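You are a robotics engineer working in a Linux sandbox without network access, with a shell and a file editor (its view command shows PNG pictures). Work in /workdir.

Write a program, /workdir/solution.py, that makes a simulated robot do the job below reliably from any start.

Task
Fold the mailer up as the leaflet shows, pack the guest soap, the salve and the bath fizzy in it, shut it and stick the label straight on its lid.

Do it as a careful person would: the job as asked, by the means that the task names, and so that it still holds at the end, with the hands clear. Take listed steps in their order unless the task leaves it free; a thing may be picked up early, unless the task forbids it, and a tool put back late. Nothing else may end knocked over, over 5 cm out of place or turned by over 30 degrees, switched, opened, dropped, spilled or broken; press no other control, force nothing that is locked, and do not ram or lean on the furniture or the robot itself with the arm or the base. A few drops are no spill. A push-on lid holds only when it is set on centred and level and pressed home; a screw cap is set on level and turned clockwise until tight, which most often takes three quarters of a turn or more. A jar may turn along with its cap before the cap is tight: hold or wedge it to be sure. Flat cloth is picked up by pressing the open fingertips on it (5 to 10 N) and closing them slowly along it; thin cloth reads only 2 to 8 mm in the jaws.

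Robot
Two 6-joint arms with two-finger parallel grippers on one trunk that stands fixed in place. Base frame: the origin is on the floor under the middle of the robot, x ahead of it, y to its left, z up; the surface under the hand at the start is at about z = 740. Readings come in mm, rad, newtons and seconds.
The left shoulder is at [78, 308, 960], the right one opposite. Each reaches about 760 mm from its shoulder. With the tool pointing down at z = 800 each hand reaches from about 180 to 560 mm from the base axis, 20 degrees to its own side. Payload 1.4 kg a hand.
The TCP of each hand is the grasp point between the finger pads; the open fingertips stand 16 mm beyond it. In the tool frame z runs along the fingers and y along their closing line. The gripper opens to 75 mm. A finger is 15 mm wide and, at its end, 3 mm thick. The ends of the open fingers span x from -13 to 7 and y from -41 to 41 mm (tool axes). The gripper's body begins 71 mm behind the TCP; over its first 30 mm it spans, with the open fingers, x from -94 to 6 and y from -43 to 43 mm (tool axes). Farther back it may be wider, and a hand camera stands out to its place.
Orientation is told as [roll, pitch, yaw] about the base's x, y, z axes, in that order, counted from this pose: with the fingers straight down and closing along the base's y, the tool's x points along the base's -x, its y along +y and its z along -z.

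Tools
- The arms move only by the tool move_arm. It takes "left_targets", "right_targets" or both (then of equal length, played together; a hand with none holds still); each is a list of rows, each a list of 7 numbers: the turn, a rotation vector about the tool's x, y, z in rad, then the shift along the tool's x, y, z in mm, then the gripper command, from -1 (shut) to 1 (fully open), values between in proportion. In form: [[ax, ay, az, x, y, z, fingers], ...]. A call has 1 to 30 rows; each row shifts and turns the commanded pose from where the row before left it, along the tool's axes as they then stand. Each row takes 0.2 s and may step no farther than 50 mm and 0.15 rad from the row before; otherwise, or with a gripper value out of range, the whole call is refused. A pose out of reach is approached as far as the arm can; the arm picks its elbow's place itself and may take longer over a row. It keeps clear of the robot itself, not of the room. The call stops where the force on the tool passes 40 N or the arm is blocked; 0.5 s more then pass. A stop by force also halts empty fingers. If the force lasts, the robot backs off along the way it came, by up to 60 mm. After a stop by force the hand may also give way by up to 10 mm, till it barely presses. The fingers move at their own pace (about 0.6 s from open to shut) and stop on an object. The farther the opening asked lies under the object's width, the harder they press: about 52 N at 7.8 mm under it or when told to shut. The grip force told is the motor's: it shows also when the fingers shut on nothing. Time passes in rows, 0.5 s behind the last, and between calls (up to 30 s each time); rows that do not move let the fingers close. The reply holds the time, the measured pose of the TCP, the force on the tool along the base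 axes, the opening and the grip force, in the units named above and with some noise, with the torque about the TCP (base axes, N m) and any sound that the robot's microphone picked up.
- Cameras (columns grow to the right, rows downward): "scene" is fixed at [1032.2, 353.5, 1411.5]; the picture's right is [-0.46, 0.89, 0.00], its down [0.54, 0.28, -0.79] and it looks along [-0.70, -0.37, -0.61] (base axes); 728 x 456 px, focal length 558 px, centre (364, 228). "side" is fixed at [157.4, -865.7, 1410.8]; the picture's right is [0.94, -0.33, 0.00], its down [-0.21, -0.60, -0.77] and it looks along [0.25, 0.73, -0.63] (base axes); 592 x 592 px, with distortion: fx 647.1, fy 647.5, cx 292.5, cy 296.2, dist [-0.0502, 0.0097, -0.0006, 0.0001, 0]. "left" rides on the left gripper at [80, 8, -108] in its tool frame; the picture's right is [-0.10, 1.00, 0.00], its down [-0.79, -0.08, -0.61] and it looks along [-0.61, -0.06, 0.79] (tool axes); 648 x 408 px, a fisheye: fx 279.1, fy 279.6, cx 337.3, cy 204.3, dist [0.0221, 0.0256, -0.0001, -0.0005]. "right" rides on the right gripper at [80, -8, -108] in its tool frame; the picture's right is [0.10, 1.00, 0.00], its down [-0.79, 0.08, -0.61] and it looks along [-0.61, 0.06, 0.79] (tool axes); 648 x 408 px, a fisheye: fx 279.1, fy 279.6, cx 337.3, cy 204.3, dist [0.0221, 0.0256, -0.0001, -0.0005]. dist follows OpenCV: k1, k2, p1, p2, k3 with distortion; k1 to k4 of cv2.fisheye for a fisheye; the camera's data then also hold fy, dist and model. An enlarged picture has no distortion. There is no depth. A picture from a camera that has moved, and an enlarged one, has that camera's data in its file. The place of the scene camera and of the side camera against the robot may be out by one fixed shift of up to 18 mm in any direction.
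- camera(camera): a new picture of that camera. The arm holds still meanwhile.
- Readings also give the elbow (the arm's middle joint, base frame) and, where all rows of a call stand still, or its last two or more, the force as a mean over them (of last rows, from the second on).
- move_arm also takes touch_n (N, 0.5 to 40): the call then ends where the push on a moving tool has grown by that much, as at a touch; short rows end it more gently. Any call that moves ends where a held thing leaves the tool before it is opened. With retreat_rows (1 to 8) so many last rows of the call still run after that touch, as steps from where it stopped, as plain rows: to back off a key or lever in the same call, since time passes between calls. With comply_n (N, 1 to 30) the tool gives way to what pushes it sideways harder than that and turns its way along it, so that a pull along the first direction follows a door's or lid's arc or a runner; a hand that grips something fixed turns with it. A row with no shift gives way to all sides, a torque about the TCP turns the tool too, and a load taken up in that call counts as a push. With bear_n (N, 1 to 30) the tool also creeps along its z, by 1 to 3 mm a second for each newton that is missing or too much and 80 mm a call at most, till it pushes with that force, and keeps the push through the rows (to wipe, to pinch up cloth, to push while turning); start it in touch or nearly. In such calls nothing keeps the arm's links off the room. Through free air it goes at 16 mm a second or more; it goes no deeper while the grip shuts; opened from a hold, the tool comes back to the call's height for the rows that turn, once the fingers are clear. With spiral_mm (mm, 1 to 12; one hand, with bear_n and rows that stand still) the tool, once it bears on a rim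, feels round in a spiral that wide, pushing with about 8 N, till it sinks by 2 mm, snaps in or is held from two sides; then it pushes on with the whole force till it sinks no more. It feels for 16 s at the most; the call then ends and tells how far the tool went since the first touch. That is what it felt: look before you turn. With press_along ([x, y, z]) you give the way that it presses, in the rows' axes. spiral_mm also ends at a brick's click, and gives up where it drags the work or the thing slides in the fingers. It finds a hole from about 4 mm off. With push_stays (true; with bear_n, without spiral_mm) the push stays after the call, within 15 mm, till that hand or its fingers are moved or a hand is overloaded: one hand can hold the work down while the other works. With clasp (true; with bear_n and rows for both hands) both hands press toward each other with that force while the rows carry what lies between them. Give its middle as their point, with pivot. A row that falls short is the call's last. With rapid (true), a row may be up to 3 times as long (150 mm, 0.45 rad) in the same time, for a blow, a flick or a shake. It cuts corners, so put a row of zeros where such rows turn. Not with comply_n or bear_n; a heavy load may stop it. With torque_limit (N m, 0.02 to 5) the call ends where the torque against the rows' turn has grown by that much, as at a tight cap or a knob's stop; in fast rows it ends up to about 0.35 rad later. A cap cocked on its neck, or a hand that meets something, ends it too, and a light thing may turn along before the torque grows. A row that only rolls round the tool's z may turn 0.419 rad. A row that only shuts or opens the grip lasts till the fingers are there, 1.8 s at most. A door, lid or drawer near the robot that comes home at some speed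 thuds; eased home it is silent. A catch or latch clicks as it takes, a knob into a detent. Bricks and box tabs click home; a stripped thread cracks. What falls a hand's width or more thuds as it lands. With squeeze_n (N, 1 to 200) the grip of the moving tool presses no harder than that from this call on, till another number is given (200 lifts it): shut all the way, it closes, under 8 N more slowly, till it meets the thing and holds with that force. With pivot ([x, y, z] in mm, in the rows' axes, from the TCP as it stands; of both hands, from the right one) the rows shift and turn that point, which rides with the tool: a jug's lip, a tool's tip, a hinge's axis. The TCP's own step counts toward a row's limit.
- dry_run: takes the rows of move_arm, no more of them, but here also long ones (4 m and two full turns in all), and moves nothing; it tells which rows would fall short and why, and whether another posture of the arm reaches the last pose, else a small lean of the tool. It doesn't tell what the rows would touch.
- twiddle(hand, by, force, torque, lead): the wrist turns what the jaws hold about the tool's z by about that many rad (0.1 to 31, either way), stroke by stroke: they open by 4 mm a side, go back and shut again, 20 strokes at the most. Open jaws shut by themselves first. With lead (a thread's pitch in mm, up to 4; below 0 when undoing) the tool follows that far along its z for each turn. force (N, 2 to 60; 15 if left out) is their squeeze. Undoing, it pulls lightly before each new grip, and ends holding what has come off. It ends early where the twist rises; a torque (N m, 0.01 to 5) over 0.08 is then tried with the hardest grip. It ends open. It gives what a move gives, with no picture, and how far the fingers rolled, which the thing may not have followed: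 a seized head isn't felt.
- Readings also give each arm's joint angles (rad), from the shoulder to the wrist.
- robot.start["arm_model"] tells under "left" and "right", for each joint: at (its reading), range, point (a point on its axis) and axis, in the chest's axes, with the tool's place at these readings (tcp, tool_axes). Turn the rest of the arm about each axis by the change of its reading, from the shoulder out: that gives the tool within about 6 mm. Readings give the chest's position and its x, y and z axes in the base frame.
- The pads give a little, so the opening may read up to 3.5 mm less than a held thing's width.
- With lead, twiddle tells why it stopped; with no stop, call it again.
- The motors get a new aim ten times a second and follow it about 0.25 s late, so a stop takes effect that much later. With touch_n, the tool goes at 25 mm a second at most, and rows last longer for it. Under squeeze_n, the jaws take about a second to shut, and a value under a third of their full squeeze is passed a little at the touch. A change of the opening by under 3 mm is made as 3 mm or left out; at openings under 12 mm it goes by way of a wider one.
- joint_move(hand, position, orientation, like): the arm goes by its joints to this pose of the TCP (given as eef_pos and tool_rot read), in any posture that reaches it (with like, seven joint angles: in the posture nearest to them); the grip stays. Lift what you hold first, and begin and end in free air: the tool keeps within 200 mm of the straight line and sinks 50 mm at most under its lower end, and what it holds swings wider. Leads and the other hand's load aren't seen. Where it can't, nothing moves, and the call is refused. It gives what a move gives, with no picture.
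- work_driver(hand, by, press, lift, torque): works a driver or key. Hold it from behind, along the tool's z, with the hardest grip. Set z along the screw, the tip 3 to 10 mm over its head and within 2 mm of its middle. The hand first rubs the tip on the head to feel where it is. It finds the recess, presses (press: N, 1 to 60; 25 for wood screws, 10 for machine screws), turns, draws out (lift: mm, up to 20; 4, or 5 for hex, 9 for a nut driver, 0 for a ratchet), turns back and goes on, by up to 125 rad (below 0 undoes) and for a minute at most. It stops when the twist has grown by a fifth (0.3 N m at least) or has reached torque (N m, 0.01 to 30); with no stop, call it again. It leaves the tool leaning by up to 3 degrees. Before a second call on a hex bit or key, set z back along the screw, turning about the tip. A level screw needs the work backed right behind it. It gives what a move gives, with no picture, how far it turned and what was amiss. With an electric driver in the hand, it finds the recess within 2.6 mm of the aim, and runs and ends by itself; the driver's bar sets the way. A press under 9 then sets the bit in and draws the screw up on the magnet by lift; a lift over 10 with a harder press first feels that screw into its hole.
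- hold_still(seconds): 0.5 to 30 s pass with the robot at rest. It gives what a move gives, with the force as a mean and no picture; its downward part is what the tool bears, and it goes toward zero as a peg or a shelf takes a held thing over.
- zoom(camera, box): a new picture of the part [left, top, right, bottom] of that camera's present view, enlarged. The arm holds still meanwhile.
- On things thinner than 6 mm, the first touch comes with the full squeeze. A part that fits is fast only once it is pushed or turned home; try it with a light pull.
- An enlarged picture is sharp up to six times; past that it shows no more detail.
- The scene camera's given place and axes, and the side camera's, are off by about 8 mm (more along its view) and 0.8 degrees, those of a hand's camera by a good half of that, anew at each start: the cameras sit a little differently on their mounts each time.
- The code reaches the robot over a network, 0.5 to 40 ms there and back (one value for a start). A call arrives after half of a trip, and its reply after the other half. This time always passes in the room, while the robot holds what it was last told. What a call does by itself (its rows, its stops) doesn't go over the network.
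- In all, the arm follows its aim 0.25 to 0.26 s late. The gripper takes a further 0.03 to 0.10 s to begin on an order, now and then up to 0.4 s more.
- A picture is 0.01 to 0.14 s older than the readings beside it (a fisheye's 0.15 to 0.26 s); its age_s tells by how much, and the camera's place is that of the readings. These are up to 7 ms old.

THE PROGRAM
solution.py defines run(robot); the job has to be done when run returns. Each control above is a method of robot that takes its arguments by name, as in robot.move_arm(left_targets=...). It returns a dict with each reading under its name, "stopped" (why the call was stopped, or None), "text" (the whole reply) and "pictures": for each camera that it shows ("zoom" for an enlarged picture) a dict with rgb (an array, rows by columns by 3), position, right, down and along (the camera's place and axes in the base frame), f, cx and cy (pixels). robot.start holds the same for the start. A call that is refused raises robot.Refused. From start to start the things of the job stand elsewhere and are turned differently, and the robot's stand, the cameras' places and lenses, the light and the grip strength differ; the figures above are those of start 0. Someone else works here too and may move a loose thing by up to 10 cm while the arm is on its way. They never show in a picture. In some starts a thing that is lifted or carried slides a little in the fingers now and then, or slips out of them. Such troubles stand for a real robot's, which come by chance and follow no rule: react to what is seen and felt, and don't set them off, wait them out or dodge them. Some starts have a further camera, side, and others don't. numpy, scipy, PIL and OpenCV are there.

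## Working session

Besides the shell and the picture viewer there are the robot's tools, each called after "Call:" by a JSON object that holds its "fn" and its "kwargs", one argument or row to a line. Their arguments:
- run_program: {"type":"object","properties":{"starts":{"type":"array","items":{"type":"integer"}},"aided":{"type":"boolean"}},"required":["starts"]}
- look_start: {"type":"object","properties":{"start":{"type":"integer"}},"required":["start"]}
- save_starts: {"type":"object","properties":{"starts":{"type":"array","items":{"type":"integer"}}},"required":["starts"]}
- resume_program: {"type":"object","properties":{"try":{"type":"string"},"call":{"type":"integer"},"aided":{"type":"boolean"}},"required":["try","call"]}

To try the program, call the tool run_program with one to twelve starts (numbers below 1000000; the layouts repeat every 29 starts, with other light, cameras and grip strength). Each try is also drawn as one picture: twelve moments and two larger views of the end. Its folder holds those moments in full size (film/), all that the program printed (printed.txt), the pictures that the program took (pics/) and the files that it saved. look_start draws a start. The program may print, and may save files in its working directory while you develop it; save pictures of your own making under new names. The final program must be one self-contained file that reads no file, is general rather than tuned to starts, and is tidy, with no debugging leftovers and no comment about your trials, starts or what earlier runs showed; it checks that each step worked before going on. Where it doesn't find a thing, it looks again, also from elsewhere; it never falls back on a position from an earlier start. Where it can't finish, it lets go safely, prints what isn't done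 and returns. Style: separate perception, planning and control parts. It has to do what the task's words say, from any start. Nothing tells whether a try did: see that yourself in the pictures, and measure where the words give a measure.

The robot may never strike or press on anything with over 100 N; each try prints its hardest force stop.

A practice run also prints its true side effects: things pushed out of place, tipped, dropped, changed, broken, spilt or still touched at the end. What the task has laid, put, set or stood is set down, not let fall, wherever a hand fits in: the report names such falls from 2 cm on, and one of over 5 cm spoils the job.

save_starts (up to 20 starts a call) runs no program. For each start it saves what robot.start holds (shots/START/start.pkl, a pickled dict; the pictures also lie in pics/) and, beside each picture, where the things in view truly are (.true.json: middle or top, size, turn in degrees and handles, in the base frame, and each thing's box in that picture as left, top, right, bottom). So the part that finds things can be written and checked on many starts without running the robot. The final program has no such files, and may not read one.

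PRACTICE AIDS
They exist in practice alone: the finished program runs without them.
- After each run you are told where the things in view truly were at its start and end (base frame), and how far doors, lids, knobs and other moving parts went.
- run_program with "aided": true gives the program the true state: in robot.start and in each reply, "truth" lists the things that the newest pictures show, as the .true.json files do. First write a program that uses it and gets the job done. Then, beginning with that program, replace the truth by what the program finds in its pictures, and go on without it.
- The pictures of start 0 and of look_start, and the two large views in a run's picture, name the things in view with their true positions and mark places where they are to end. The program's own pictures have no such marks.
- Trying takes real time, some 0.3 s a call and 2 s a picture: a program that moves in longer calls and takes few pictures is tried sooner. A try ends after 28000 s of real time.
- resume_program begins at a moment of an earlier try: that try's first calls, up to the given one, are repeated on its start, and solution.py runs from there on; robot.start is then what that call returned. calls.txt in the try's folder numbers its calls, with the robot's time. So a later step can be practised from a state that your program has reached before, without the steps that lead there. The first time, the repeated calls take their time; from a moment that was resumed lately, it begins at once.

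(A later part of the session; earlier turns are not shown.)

```bash
cd /workdir && ./lg.sh 119 213 fold_flaps | cut -c1-200 | head -120; ls runs/119_start213/ | head -50
```

```text
===== fold_flaps call 398
    plan_place lid 471,-20,-88 (-57) -> 383,1,-90 (18) 7.2s
#405 hold_side R(97,-26,23) F(-1,0,1) g8.6 | off 2,1,-1
#407 carry R(98,-26,25) F(0,1,-4) g8.6 | off 3,0,-1
#408 carry R(98,-26,26) F(-3,6,-3) g8.6 | off 5,4,-2
#409 carry R(100,-26,24) F(-1,3,0) g8.6 | off 7,4,-2
#410 let_go R(102,-32,103) F(0,1,-4) g29.7 | off 7,4,-2
#416   observe move_box None 386,-5,-92 moved 6,3,-2   
#421   observe fold_flap None 386,-6,-92 moved 0,0,0 lid=2  
#428 fold_flap L(-33,61,156) F(-4,-6,5) g2.4 | off 2,0,0
#435   observe fold_flap right 386,-7,-91 moved 2,0,1   
#436 fold_flap R(59,42,126) F(3,-5,1) g0.0 | rf=158 | off 0,0,1
#437 held L(-34,62,157) F(-2,-4,6) g2.4 R(59,42,126) F(3,-5,2) g0.0 | off 0,0,1
#438 fold_flap R(150,17,221) F(-1,-1,-3) g0.0 | rf=93 | off 0,0,1
#443   observe fold_flap right 386,-7,-90 moved 0,0,1 rf=85(93)  
#450 fold_flap R(60,45,126) F(1,-6,2) g0.0 | rf=167 
#451 held L(-34,61,157) F(-2,-4,6) g2.4 R(60,45,126) F(3,-7,1) g0.0 
#452 fold_flap R(149,18,222) F(-1,0,-4) g0.0 | rf=99 
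#457   observe fold_flap right 386,-7,-90 moved -1,0,0 rf=100(99)  
#464 pinch_flap R(89,26,97) F(3,-2,4) g2.2 | rf=90 
#466 fold_flaps L(-59,62,223) F(1,-1,-3) g40.2 
#468 release_flap R(87,-25,115) F(-2,3,-6) g20.0 
#474   observe fold_flap None 386,-7,-90 moved 0,0,0 lid=1   1.0s
#481 fold_flap R(34,56,156) F(5,-6,7) g2.4 | lid=-1 | off -1,-3,-2
#488   observe fold_flap left 384,-6,-92 moved -1,-3,-1   
#489 fold_flap L(-56,46,127) F(-3,-8,1) g0.0 | lf=168 | off 0,0,-1
#490 held L(-56,46,127) F(-3,-7,1) g0.0 R(33,61,156) F(4,-4,6) g2.4 | off 0,0,-1
#491 fold_flap L(-148,21,222) F(1,0,-3) g0.0 | lf=99 | off 0,0,-1
#496   observe fold_flap left 384,-6,-92 moved 0,0,0 lf=98(99)  
#503 pinch_flap L(-87,30,98) F(0,0,0) g2.2 | lf=92 
===== fold_tuck call 505
#506 fold_tuck R(37,57,176) F(-5,7,1) g2.2 | lf=94 | off 0,-3,-2
#508 fold_tuck R(40,47,171) F(-3,5,5) g2.2 | lf=91 tuck=78 | off 7,-2,-2
#509 held L(-81,29,99) F(1,-4,2) g2.2 R(40,47,171) F(-3,5,3) g2.2 | off 7,-2,-2
#510 fold_tuck R(63,17,211) F(-4,5,0) g36.2 | tuck=43 | off 4,-2,-2
===== shut_lid call 511
#518   observe roll_tuck_in right 381,-9,-93 moved 4,-3,-1   
#519 roll_tuck_in R(37,46,135) F(3,-5,-1) g35.1 | lf=94 | off -3,-2,-3
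    held_off 1.6
#521 release_flap L(-90,-23,111) F(2,4,-6) g20.0 | off -3,-2,-3
#523 swing_lid_down R(35,-2,111) F(-2,1,4) g35.1 | lid=36 tuck=48 back=91 | off -2,-5,-2
#528   observe swing_lid_down None 375,-7,-95 moved -2,-6,-2 lid=36(36) pitch=-1(0)  
   !![529] stopped in row 5 (right hand): the held thing left the tool; 
#531 swing_lid_down R(30,-40,56) F(-2,4,11) g64.5 | tuck=-63 lid=89 | off -6,8,-6
#532 held L(-307,-113,221) F(1,0,0) g0.0 R(30,-40,57) F(-1,4,11) g64.5 | off -6,8,-6
#533 swing_lid_down R(31,-53,169) F(1,0,-3) g63.7 | tuck=-27 lid=52 | off -6,7,-7
===== press_lid_home call 534
#544   observe observe_lid None 382,-2,-101 moved -6,6,-7 lid=47(52)  
MISHAP press_lid_home the tuck has sprung out of the box
#544 at L(-286,-153,221) F(-1,0,-1) g0.0 R(43,-55,169) F(-1,1,-2) g63.7 | off 0,1,-1
#549 let_go L(-291,-130,298) F(2,-4,-5) g0.0 | off 0,1,-1
#550 let_go R(54,-55,243) F(-1,0,-4) g63.7 | off 0,1,-1
#557   observe  None 382,-2,-102 moved 0,0,0 lid=46 tuck=40   1.0s
----- shut_lid again
#564 shut_lid R(36,1,107) F(5,-2,2) g35.4 | lid=72 tuck=-19 | off 0,1,-1
#565 swing_lid_down R(35,-1,104) F(1,0,2) g35.1 | off 0,1,-1
#570   observe swing_lid_down None 382,-2,-102 moved 1,0,0 lid=74(73) pitch=0(0)  
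#571 swing_lid_down R(33,-55,59) F(0,2,23) g62.6 | lid=88 tuck=-10 | off 6,-23,-9 z1 tilt1
#572 held L(-287,-155,222) F(-1,3,2) g0.0 R(33,-55,59) F(1,3,24) g62.6 | off 5,-23,-9 z1 tilt1
#573 swing_lid_down R(32,-53,168) F(-5,4,0) g62.9 | tuck=-18 lid=54 | off 6,-26,-10
----- press_lid_home again
#583   observe observe_lid None 355,-4,-111 moved 7,-26,-9 lid=48(54)  
MISHAP press_lid_home the tuck has sprung out of the box
#583 at L(-270,-174,222) F(-2,4,1) g0.0 R(29,-22,168) F(-4,1,0) g62.9 | off -1,0,-1
#588 let_go L(-279,-150,299) F(1,-4,-4) g0.0 | off -1,0,-1
#589 let_go R(40,-20,244) F(4,-2,-4) g62.9 | off -1,0,-1
#596   observe  None 355,-4,-111 moved 0,0,0 lid=54 tuck=-16   1.0s
----- shut_lid again
#602   observe shut_lid right 352,-3,-110 moved 0,-3,0  ERR 0.8,-2.6,-0.1 
#603 shut_lid R(36,-4,96) F(-1,-1,4) g35.4 | lid=76 | off -1,3,0
#604 swing_lid_down R(35,-5,94) F(-1,0,3) g35.4 | lid=78 | off -1,3,0
#609   observe swing_lid_down None 353,-3,-111 moved 1,0,0 lid=81(78) pitch=1(0)  
#610 swing_lid_down R(36,-53,59) F(2,3,26) g64.0 | lid=88 tuck=-21 | off 2,-23,-10 z1 tilt1
#611 held L(-272,-169,221) F(0,4,1) g0.0 R(36,-53,59) F(2,3,26) g64.0 | off 2,-23,-10
#612 swing_lid_down R(31,-55,167) F(2,0,-3) g64.3 | lid=55 | off 1,-30,-12
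----- press_lid_home again
#622   observe observe_lid None 323,6,-122 moved 2,-31,-12 lid=56(55)  
MISHAP press_lid_home the tuck has sprung out of the box
#622 at L(-239,-192,221) F(-2,4,1) g0.0 R(34,-18,167) F(1,1,-2) g64.3 
#627 let_go L(-254,-167,298) F(2,-5,-4) g0.0 
#628 let_go R(44,-15,244) F(-3,-1,-1) g61.3 
FAILED shut the lid the tuck has sprung out of the box
calls.txt
ck_explore.pkl
ck_fold_flaps.pkl
ck_fold_left_ears.pkl
ck_fold_left_side.pkl
ck_fold_right_ears.pkl
ck_fold_right_side.pkl
ck_fold_tuck.pkl
ck_pack.pkl
ck_place_blank.pkl
ck_press_lid_home.pkl
ck_raise_walls.pkl
ck_shut_lid.pkl
film
film.png
log.txt
p01_fail.png
p02_fail.png
p03_fail.png
pics
printed.txt
solution.py
views.pkl
```

```bash
cd /workdir && grep -n "def " src/60_job.py && sed -n '/def fold_flaps/,/def stick_label/p' src/60_job.py && sed -n '/def holding_tuck/,$p' src/45_folds.py
```

```text
8:    def __init__(self, robot):
14:    def survey(self):
46:    def search(self, hand, find, names):
59:    def locate_goods(self, names):
60:        def region(points):
66:    def explore(self):
71:    def place_blank(self):
88:    def take_flap(self, hold):
102:    def heave(self, start, bent, slack):
112:    def start_back_wall(self):
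127:    def catch_wall(self, slack, leant):
140:    def set_back_wall(self):
160:    def set_front_wall(self):
167:    def walls_stand(self):
170:    def raise_walls(self):
186:    def take_front_wall(self):
196:    def leave_front_wall(self):
200:    def turn_ear_in(self, hand, wall, degrees):
208:    def press_ears(self):
223:    def flatten_wing(self, hand):
229:    def place_for_ears(self):
234:    def fold_right_ears(self):
246:    def fold_left_ears(self):
254:    def raise_side(self, hand):
273:    def check_walls(self, hand, step):
279:    def roll_side(self, hand, stroke):
290:    def seat_side(self, hand):
297:    def stays_up(self, hand):
309:    def latch_side(self, hand):
316:    def fold_side(self, hand):
335:    def hold_side(self, hand):
339:    def fold_right_side(self):
344:    def fold_left_side(self):
353:    def move_box(self, *stages):
362:    def feel_floor(self, tip, floor):
374:    def pick(self, name, tip):
392:    def has_load(self, tolerance=30):
396:    def set_down(self, name, x, pitch):
407:    def put_back(self, tip):
417:    def pack_good(self, name, x, pitches):
432:    def pack(self):
439:    def fold_flap(self, hand):
456:    def pinch_flap(self, hand):
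461:    def release_flap(self, hand):
466:    def fold_flaps(self):
474:    def fold_tuck(self):
484:    def roll_tuck_in(self):
499:    def swing_lid_down(self):
515:    def shut_lid(self):
524:    def observe_lid(self):
530:    def press_lid_home(self):
542:    def face_label_hand(self):
555:    def peel_label(self, lower):
570:    def fetch_label(self):
584:    def stick_label(self):
597:    def check_label(self):
622:def run(robot):
    def fold_flaps(self):
        self.move_box("lid")
        self.fold_flap("right")
        self.go("left", [clamp_tuck()[index] for index in (1, 1, 0)], 100)
        self.rest("left")
        self.release_flap("right")
        self.fold_flap("left")

    def fold_tuck(self):
        self.go("right", [self.last["right"].but(opening=14, force=np.zeros(3)), holding_tuck(0, 0, 35, opening=14)]
                + 2 * [holding_tuck(0, 0, 35)])
        require(self.holds("right"), "the tuck was missed")
        self.go("right", [holding_tuck(0, tuck, 35) for tuck in np.linspace(0, 80, 5)])
        self.rig.wait(3)
        slack = holding_tuck(0, 44, 35)
        self.go("right", [slack, slack.but(opening=36), slack.but(back=55, opening=36)])
        self.angles["tuck"] = 44

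    def roll_tuck_in(self):
        """The left hand steadies the lid by its flap, while the right one rolls the tuck round."""
        if not self.holds("left"):
            self.pinch_flap("right")
            self.release_flap("right")
            self.pinch_flap("left")
        roll = roll_tuck(self.angles["lid"])
        self.do("right", roll)
        self.angles["tuck"] = 75
        if self.held_off("right", -DOWN) > 8:
            self.go("right", roll[::-1])
            self.flap_angle -= 3
            raise Failure("a flap is in the tuck's way")
        self.release_flap("left")

    def swing_lid_down(self):
        swing = lower_lid(self.angles["lid"])
        self.go("right", swing[:3])
        self.angles |= {"lid": 42, "tuck": 142}
        self.observe(None, "lid", "pitch")
        if self.angles["pitch"] < -6 or self.angles["lid"] < 30:
            self.go("right", swing[2::-1])
            self.angles |= {"lid": 0, "tuck": 75}
            self.flap_angle += 3
            raise Failure("the flaps don't go into the box")
        with contextlib.suppress(Blocked):
            self.go("right", swing[3:])
            self.rig.wait(3)
        self.withdraw("right", (0, 0, 10), (0, 0, 110))
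        self.angles |= {"pitch": 0, "lid": 90, "tuck": 115}

    def shut_lid(self):
        """With the lid part way down, its flaps are in the box already; farther down, so is its tuck."""
        if self.angles["lid"] < 30:
            self.roll_tuck_in()
            self.swing_lid_down()
        elif self.angles["lid"] < TUCKED_LID:
            self.do("right", roll_tuck(self.angles["lid"])[1:])
            self.swing_lid_down()

    def observe_lid(self):
        """A lid that was brought down either stays there or springs half open."""
        self.angles |= {"lid": 42, "tuck": 85}
        self.angles = likeliest(self.mailer_views(), self.box, [self.angles | {"lid": 90, "tuck": 115}, self.angles])
        self.observe(None, "lid")

    def press_lid_home(self):
        self.observe_lid()
        for _ in attempts("the lid doesn't stay shut"):
            require(self.angles["lid"] > TUCKED_LID, "the tuck has sprung out of the box")
            self.go("right", press_lid(self.angles["lid"]))
            self.rig.wait(3)
            self.withdraw("right", (0, 0, 10), (0, 0, 110))
            self.observe_lid()
            if self.angles["lid"] > 75:
                break
        self.rest("right")

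    def face_label_hand(self):
        """Turn the shut box till the right hand can lay the label straight on it; returns the holds for that."""
        for _ in attempts("the lid is out of reach for the label", 5):
            space, *holds = plan_label(self.room, self.label, self.box)
            turned = {hand: plan_label(self.room, self.label, moved(self.box, 0, 10, 15 * SIDE[hand]))[0] for hand in HANDS}
            hand = max(turned, key=turned.get)
            if space > min(16, turned[hand] - 2):
                require(space > -12, "there is no room to handle the label")
                return holds
            self.do(hand, nudge())
            self.rest(hand)
            self.observe()

    def peel_label(self, lower):
        """Take the label off its feeder by its free end; returns the hold with which to lay it."""
        for _ in attempts("the label's feeder doesn't stay in its place"):
            self.label = self.search("right", find_label, ["label"])["label"]
            self.room.set_feeder(self.label)
            take, lay = self.face_label_hand()
            self.approach("right", placed(inverse(self.box) @ self.label, take_label(take))[0])
            seen = sight_thing(self.look("right"), "label", self.label)
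            if seen is not None and separation(seen, self.label)[0] < 15:
                stroke = placed(inverse(self.box) @ seen @ pose(lower * DOWN), take_label(take))
                with contextlib.suppress(Blocked):
                    self.go("right", stroke[:-3], 30)
                self.go("right", stroke[-3:])
                return lay

    def fetch_label(self):
        """Bring the label over the lid and see how it hangs in the fingers; returns the stroke that lays it."""
        for attempt in attempts("the label doesn't come off its feeder"):
            hold = self.peel_label(2.5 * attempt)
            with self.room.loaded("right", label_balls(hold)):
                self.line_up("right", placed(LABEL_SPOT, lay_label(hold))[0])
            self.travel({"left": facing_pose(self.room, self.rig.tip("right") @ hanging_label(hold), self.obstacles("left"))})
            self.observe("left")
            hanging = self.rig.tip("right") @ hanging_label(hold)
            seen = fit_thing([self.look("left")], "loose label", hanging)
            if seen is not None:
                return placed(label_aim(inverse(seen) @ hanging), lay_label(hold))
            self.rest("left")

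    def stick_label(self):
def holding_tuck(lid, tuck, slant, radius=12.0, opening=0.0):
    """Fingers that pinch the tuck, their tips `radius` from its crease: below zero they clamp the lid, too."""
    spot = np.array([32, 223 + radius, CARD / 2])
    flat = Waypoint(spot, 0, (0, 90), opening)
    frame = panel_frames({"back": 89, "lid": lid, "tuck": tuck})["tuck"]
    return flat.but(pose=frame @ turn_about(spot, DOWN, slant) @ flat.pose)


def clamp_tuck():
    around = holding_tuck(0, 0, 22, -12, 40)
    return [around.but(back=75), around, around.but(opening=0.0), around.but(opening=0.0, force=5 * DOWN)]


def straddling_tuck(lid, tuck, opening, lean):
    """The front finger is on the tuck, the other one behind the lid."""
    frame = panel_frames({"back": 89, "lid": lid, "tuck": tuck})["tuck"]
    return Waypoint(apply(frame, (36, 265, 0)), 0, (15, lean), opening, finger=FORWARD)


def with_lid(angle, stroke):
    """A stroke that is laid out for the upright lid, for one that is lowered by this angle."""
    return placed(turn_about((0, 56.5, 59.3), RIGHTWARD, angle), stroke)


def square_flap(angle, lid=0.0):
    """Fingers pinch a folded flap from the front, below the tuck's way, and so set it to this angle."""
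    around = holding_flap(89, angle, 15 + lid, 30).but((0, -8, lid / 2 - 22))
    return with_lid(lid, [around.but(back=55), around, around.but(opening=0.0)])


def roll_tuck(lid=0.0):
    """The front finger pushes the half-bent tuck round, till tuck and lid stand between the fingers like a roof."""
    steps = [straddling_tuck(*step, max(lean, lid - 49)) for *step, lean in (
        (0, 44, 50, -28), (2, 70, 60, -24), (3, 100, 60, -18), (3, 125, 55, -10), (3, 150, 35, -7))]
    return with_lid(lid, [steps[0].but((0, 8, 12), back=15), *steps])


def pressing_lid(lid, radius, opening=0.0, lean=0.0, newtons=0.0):
    """The rear finger is on the lid, `radius` from its hinge."""
    spot = apply(panel_frames({"back": 89, "lid": lid})["lid"], (30, 114.3 + radius, 0))
    return Waypoint(spot, 0, (12, lean), opening, newtons * DOWN, finger=-FORWARD)


def lower_lid(start=0.0):
    """The lid is swung down by that roof, and the tuck let go only once it is inside the front wall."""
    swing = [roll_tuck(max(start, angle))[-1].but(force=3 * DOWN) for angle in (12, 28, 42)]
    return swing + [pressing_lid(*step) for step in (
        (62, 72, 32, -48, 3), (77, 72, 32, -46, 4), (77, 74, 33, -26, 4), (76, 75, 37, -10, 3), (76, 76, 42, 0, 3),
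        (77, 78, 60, 0, 3), (91, 80, 64, 0, 6), (91, 80, 64, 0, 22))]


def press_lid(angle):
    """Shut fingertips press the lid home near its front edge."""
    touch = pressing_lid(angle, 92)
    return [touch.but((0, 0, 45)), touch.but((0, 0, 5)), pressing_lid(91, 95, newtons=4), pressing_lid(91, 95, newtons=22)]
```

```bash
cd /workdir && ls runs/119_start213/pics | tail -40; cat vw.py; sed -n '510,536p' runs/119_start213/calls.txt | cut -c1-160
```

```text
647_zoom.json
647_zoom.png
648_right.json
648_right.png
649_left.json
649_left.png
650_zoom.json
650_zoom.png
654_zoom.json
654_zoom.png
655_right.json
655_right.png
656_left.json
656_left.png
657_zoom.json
657_zoom.png
662_zoom.json
662_zoom.png
663_right.json
663_right.png
664_left.json
664_left.png
665_zoom.json
665_zoom.png
668_zoom.json
668_zoom.png
669_right.json
669_right.png
670_left.json
670_left.png
671_zoom.json
671_zoom.png
672_zoom.json
672_zoom.png
673_right.json
673_right.png
674_left.json
674_left.png
675_zoom.json
675_zoom.png
import sys; sys.path.insert(0,'/workdir')
from lib import *
import lib,pickle,glob,time
np.set_printoptions(suppress=True, linewidth=170, precision=1)
def load(d,want=''):
    out=[]
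    with open(d+'/views.pkl','rb') as f:
        while True:
            try: x=pickle.load(f)
            except EOFError: return out
            if want in x['tag']:
                v=View.__new__(View); v.__dict__.update(x); v.rgb=cv2.imdecode(x['rgb'],1).astype(np.float32); out.append(v)
def montage(ims,cols,w=480,name='/workdir/tmp/m.png'):
    ims=[cv2.resize(np.clip(i,0,255).astype(np.uint8),(w,int(i.shape[0]*w/i.shape[1])),interpolation=cv2.INTER_AREA) for i in ims]; h=max(i.shape[0] for i in ims)
    ims=[np.pad(i,((0,h-i.shape[0]),(0,0),(0,0))) for i in ims]; ims+=[ims[0]*0]*(-len(ims)%cols)
    cv2.imwrite(name,np.vstack([np.hstack(ims[i:i+cols]) for i in range(0,len(ims),cols)])[:,:,::-1])
def tr(V,name):
    for v in V:
        for t in v.truth:
            if t['name']==name: return np.array([*t['centre'][:2],t['yaw']])
import io
class Up(pickle.Unpickler):
    def persistent_load(s,n): return getattr(lib,n)
def ck(path): return Up(io.BytesIO(pickle.load(open(path,'rb'))['blob'])).load()
L=pickle.load(open('/workdir/tmp/layouts.pkl','rb'))
def start_views(s):
    V={c:View(p) for c,p in pickle.load(open(f'/workdir/shots/{s}/start.pkl','rb'))['pictures'].items()}
    for v in V.values(): v.rgb=v.rgb*white_balance(v)
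    return V
def true_room(s):
    l=L[s]; r=Room(); G={n:on_table(*p[:2],y)@pose((0,0,5)) for n,(p,y) in l['goods'].items()}
    r.set_leaflet(l['leaflet']); r.blocks|={n:(G[n],0,GOODS[n]) for n in G}; r.furnish(l['label']@pose((0,0,75)),G); r.table_edge=apply(l['box'],mailer_points({}))[:,0].min()-10; r.goods=G; return r
SHORT={'front wall':'front','back wall':'back','lid':'lid'}
def tname(n):
    n=n.replace('mailer ','')
    return SHORT.get(n,n.replace('wall top','top').replace(' wall','').replace('lid wing','flap').replace('lid ','').replace('tuck flap','tuck'))
def abbr(n): return ''.join(w[0] for w in n.split()) if ' ' in n else n
def observations(d):
    """lazy list of observations: dict(n,hand,names,tag,raw views)"""
    out={}
    with open(d+'/views.pkl','rb') as f:
        while True:
            try: x=pickle.load(f)
            except EOFError: break
            if x['obs']: out.setdefault(x['obs'][0],[]).append(x)
    return out
def decode(xs):
    V={}
    for x in xs:
        v=View.__new__(View); v.__dict__.update(x); v.rgb=(cv2.imdecode(x['rgb'],1)*x['gain']).astype(np.float32); V[x['cam']]=v
    return V
def true_state(V):
    v0=list(V.values())[0]
    T={t['name']:t for v in V.values() for t in v.truth}; m=T.get('mailer')
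    P={tname(n):t for n,t in T.items() if 'now' in t}; A={n:t['now'] for n,t in P.items()}|{'pitch':m['tilt']}; B=on_table(*m['centre'][:2],m['yaw'])
    for w in('front','back'):
        ears=[n for n in P if n.endswith(w+' ear') or w=='back' and 'flap' in n]
        if w not in P and ears:
            def err(a):
                fr=panel_frames(v0.angles|A|{w:a}); return sum(np.linalg.norm(apply(B@fr[n],[*(PANELS[n].outline.min(0)+PANELS[n].outline.max(0))/2,1.5])-P[n]['centre'])**2 for n in ears)
            A[w]=float(min(np.arange(0,140),key=err))
    return v0.gauge@B,A
def wire(v,box,angles,col=(255,0,0),im=None):
    im=np.clip(v.rgb,0,255).astype(np.uint8).copy() if im is None else im; fr=panel_frames(angles)
    for n,p in PANELS.items(): cv2.polylines(im,[np.round(16*v.pixels(apply(box@fr[n],rim(p.outline,1.5)))).astype(np.int32)],True,col,1,cv2.LINE_AA,4)
    return im
def why(room,hand,tip,opening=None):
    a=joint_angles(hand,tip); e=2*np.degrees(np.r_[a-JOINT_LOW,JOINT_HIGH-a]); C={f'J{e.argmin()%6+1}{"-+"[e.argmin()//6]}':e.min(),'reach':10+spare_reach(a)}
    B=arm_balls(hand,a); d=B[:,2]-TABLE_Z-B[:,3]; C[f'table{d.argmin()}']=d.min()
    for n,(f,m,h) in room.blocks.items():
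        d=box_distance((B[:,:3]-f[:3,3])@f[:3,:3],m,h)-B[:,3]; C[f'{n[:4]}{d.argmin()}']=d.min()
    k=min(C,key=C.get); return f'{C[k]:.0f}{k}'
510 791.5 s move_arm
511 792.6 s hold_still
512 793.6 s hold_still
513 796.2 s move_arm
514 797.2 s hold_still
515 797.2 s zoom
516 797.3 s camera
517 797.3 s camera
518 797.4 s zoom
519 801.5 s move_arm
520 802.5 s hold_still
521 804.2 s move_arm
522 807.5 s move_arm
523 809.4 s move_arm
524 810.5 s hold_still
525 810.5 s zoom
526 810.5 s camera
527 810.5 s camera
528 810.6 s zoom
529 813.3 s move_arm
530 814.0 s joint_move
531 818.1 s move_arm
532 821.6 s hold_still
533 823.6 s move_arm
534 824.6 s hold_still
535 825.6 s hold_still
536 825.6 s zoom
```

```bash
cd /workdir && cat src/50_control.py
```

```text
# ======================================================================================
# Control
# ======================================================================================

def read_tip(reply, hand):
    """A hand's fingertip pose as its motors tell it."""
    roll, pitch, yaw = reply[f"{hand}_tool_rot"]
    axes = (rotation((0, 0, yaw)) @ rotation((0, pitch, 0)) @ rotation((roll, 0, 0))
            @ np.diag([-1.0, 1.0, -1.0]))
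    return pose(reply[f"{hand}_eef_pos"], axes) @ pose(TIP_FROM_TCP)


class Rig:
    """Moves the hands to true poses and takes pictures whose cameras stand at true poses."""

    ROW_SECONDS, ROWS_PER_CALL = 0.2, 30

    def __init__(self, robot):
        self.robot = robot
        self.readings = {k: v for k, v in robot.start.items() if k != "pictures"}
        self.lenses = {name: View(picture) for name, picture in robot.start["pictures"].items()}
        self.fixed = {name: np.eye(4) for name in self.lenses if name not in HANDS}
        self.gains = {name: white_balance(view) for name, view in self.lenses.items()}
        self.clicked = False
        self.unsure = set()
        self.command = {hand: self.read(hand) for hand in HANDS}
        self.opening = {hand: FULL_GAP for hand in HANDS}
        self.models = {hand: ArmModel(hand, inverse(self.read(hand)) @ self.lenses[hand].pose)
                       for hand in HANDS}

    def read(self, hand):
        return read_tip(self.readings, hand)

    def tip(self, hand):
        return self.models[hand].true_pose(self.read(hand))

    def aim(self, hand):
        return self.models[hand].true_pose(self.command[hand])

    def gap(self, hand):
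        return self.readings[f"{hand}_finger_gap"]

    def force(self, hand):
        return np.array(self.readings[f"{hand}_contact_force"])

    def note(self, reply):
        self.readings.update({k: v for k, v in reply.items() if k != "pictures"})
        self.clicked |= bool(re.search("^heard.*click", reply["text"], re.MULTILINE))
        return reply["stopped"]

    def camera_pose(self, camera):
        if camera in HANDS:
            return self.models[camera].camera_on(self.tip(camera))
        return self.fixed[camera] @ self.lenses[camera].pose

    def look(self, camera, points=None):
        """A new picture; with points, an enlarged one that just holds them."""
        lens = self.lenses[camera]
        told = self.read(camera) @ self.models[camera].mount if camera in HANDS else lens.pose
        true = self.camera_pose(camera)
        if points is None:
            view = View(self.robot.camera(camera=camera)["pictures"][camera])
        else:
            pixels = lens.pixels(apply(lens.pose @ inverse(true), points))
            low = np.clip(pixels.min(0), 0, lens.size - 24)
            high = np.clip(pixels.max(0), low + 24, lens.size)
            box = [int(v) for v in (*low, *high)]
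            view = View(self.robot.zoom(camera=camera, box=box)["pictures"]["zoom"])
        view.pose = true @ inverse(told) @ view.pose
        view.rgb = (view.rgb * self.gains[camera]).astype(np.float32)
        return view

    def wait(self, seconds=0.5):
        self.note(self.robot.hold_still(seconds=seconds))

    def aim_anew(self, hand):
        """Rows are relative, and a stop leaves it unknown to what; so the aim is then given outright."""
        axes = self.command[hand][:3, :3] @ np.diag([-1.0, 1.0, -1.0])
        angles = np.r_[np.arctan2(axes[2, 1], axes[2, 2]), -np.arcsin(axes[2, 0]), np.arctan2(axes[1, 0], axes[0, 0])]
        with contextlib.suppress(self.robot.Refused):
            if not self.note(self.robot.joint_move(hand=hand, position=apply(self.command[hand], -TIP_FROM_TCP).tolist(),
                                                   orientation=angles.tolist(), like=self.readings[f"{hand}_joint angles"])):
                self.unsure.remove(hand)

    def move(self, paths, speed=150.0, **options):
        """Play a list of (true pose, opening) for one hand or both."""
        aims = subdivide({hand: [(self.aim(hand), self.opening[hand])] + path for hand, path in paths.items()},
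                         speed * self.ROW_SECONDS, 0.13)
        aims = {hand: [(within_reach(hand, self.models[hand].read_pose(tip)), opening) for tip, opening in rows]
                for hand, rows in aims.items()}
        for _ in range(10):
            aims = subdivide({hand: [(self.command[hand], self.opening[hand])] + rows for hand, rows in aims.items()},
                             46, 0.145)
            done = self.play({hand: rows[:self.ROWS_PER_CALL] for hand, rows in aims.items()}, **options)
            aims = {hand: rows[done:] for hand, rows in aims.items()}
            if not any(aims.values()):
                return
        raise Blocked("an arm can't get to its pose")

    def play(self, aims, **options):
        """One call of move_arm through these (read pose, opening) rows; returns how many it got through."""
        targets = {}
        for hand in sorted(self.unsure):
            self.aim_anew(hand)
        for hand, rows in aims.items():
            tcps = [tip @ pose(-TIP_FROM_TCP) for tip, _ in [(self.command[hand], None)] + rows]
            steps = [inverse(a) @ b for a, b in zip(tcps, tcps[1:])]
            targets[f"{hand}_targets"] = [
                [*rotation_vector(step[:3, :3]).tolist(), *step[:3, 3].tolist(),
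                 float(np.clip(2 * opening / FULL_GAP - 1, -1, 1))]
                for step, (_, opening) in zip(steps, rows)]
        try:
            stopped = self.note(self.robot.move_arm(**targets, **options))
        except self.robot.Refused as refusal:
            raise Blocked(f"a move was refused ({refusal})") from None
        cut_short = [int(row) for row in re.findall(r"\brow (\d+)", self.readings["text"])]
        done = max(cut_short, default=len(rows))
        for hand, rows in aims.items():
            self.command[hand], self.opening[hand] = rows[done - 1]
        for hand in HANDS:
            short = f"{hand} hand out of reach" in self.readings["text"]
            if short and separation(self.command[hand], self.read(hand))[0] > 20:
                stopped = stopped or "out of reach"
            if short or stopped and (hand in aims or f"{hand} hand" in stopped):
                self.unsure.add(hand)
                self.command[hand] = self.read(hand)
        if stopped and "left the tool" not in stopped:
            raise Blocked(f"an arm was held up ({stopped})")
        return done


def subdivide(paths, *longest):
    """Rows that lead along paths of (pose, opening) in step, none longer than these mm and rad."""
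    rows = {hand: [] for hand in paths}
    for index in range(1, max(map(len, paths.values()))):
        legs = {hand: (path + index * path[-1:])[index - 1:index + 1] for hand, path in paths.items()}
        spans = np.array([separation(start[0], end[0]) for start, end in legs.values()])
        count = max(1, int(np.ceil((spans / longest).max())))
        for hand, ((start, was), (end, opening)) in legs.items():
            rows[hand] += [(blend(start, end, share), was + share * (opening - was))
                           for share in np.arange(1, count + 1) / count]
    return rows
```

```bash
cd /workdir && cat > tmp/d1.py <<'E'
from vw import *
d=sys.argv[1]; lo=int(sys.argv[2]); hi=int(sys.argv[3])
O=observations(d); ims=[]
for n,xs in O.items():
    if lo<=n<=hi:
        V=decode(xs)
        B,A=true_state(V)
        print(n,xs[0]['tag'],{k:round(v) for k,v in A.items() if k in('lid','tuck','left flap','right flap','pitch','front','back')},B[:3,3])
        ims+= [v.rgb for c,v in V.items() if c in ('scene','side','left')]
montage(ims,3,420)
E
./py tmp/d1.py runs/119_start213 515 560; grep -h "held thing left" runs/11[6-9]_start*/log.txt | cut -c1-100 | sort | uniq -c | sort -rn | head -20
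```

```text
523 swing_lid_down {'right flap': 90, 'lid': 36, 'tuck': 48, 'front': 90, 'back': 91, 'pitch': 0} [376.  -7. 740.]
539 observe_lid {'tuck': -27, 'lid': 52, 'right flap': 90, 'front': 90, 'left flap': 94, 'pitch': 0, 'back': 90} [383.1  -2.  740. ]
552  {'right flap': 90, 'left flap': 94, 'pitch': 0, 'front': 91, 'back': 93} [383.1  -2.  740. ]
558 shut_lid {'tuck': -20, 'lid': 63, 'right flap': 90, 'front': 90, 'left flap': 94, 'pitch': 0, 'back': 91} [383.1  -2.  740. ]
      2    !![370] stopped in row 1 (left hand): the held thing left the tool; the commanded pose is now the
      2    !![351] stopped in row 1 (left hand): the held thing left the tool; the commanded pose is now the
      2    !![335] stopped in row 1 (left hand): the held thing left the tool; the commanded pose is now the
      2    !![332] stopped in row 1 (left hand): the held thing left the tool; the commanded pose is now the
      2    !![326] stopped in row 1 (right hand): the held thing left the tool; the commanded pose is now th
      2    !![321] stopped in row 1 (left hand): the held thing left the tool; the commanded pose is now the
      2    !![309] stopped in row 1 (right hand): the held thing left the tool; the commanded pose is now th
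      1    !![645] stopped in row 12 (right hand): the held thing left the tool; the commanded pose is now t
      1    !![594] stopped in row 7 (right hand): the held thing left the tool; the commanded pose is now th
      1    !![590] stopped in row 2 (right hand): the held thing left the tool; the commanded pose is now th
      1    !![576] stopped in row 12 (right hand): the held thing left the tool; the commanded pose is now t
      1    !![571] stopped in row 2 (right hand): the held thing left the tool; the commanded pose is now th
      1    !![529] stopped in row 5 (right hand): the held thing left the tool; the commanded pose is now th
      1    !![473] stopped in row 8 (left hand): the held thing left the tool; the commanded pose is now the
      1    !![410] stopped in row 2 (left hand): the held thing left the tool; the commanded pose is now the
      1    !![406] heard: thud | stopped in row 9 (left hand): the held thing left the tool; the commanded p
      1    !![397] stopped in row 8 (left hand): the held thing left the tool; the commanded pose is now the
      1    !![393] stopped in row 6 (left hand): the held thing left the tool; the commanded pose is now the
      1    !![390] stopped in row 1 (left hand): the held thing left the tool; the commanded pose is now the
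      1    !![388] stopped in row 2 (left hand): the held thing left the tool; the commanded pose is now the
```

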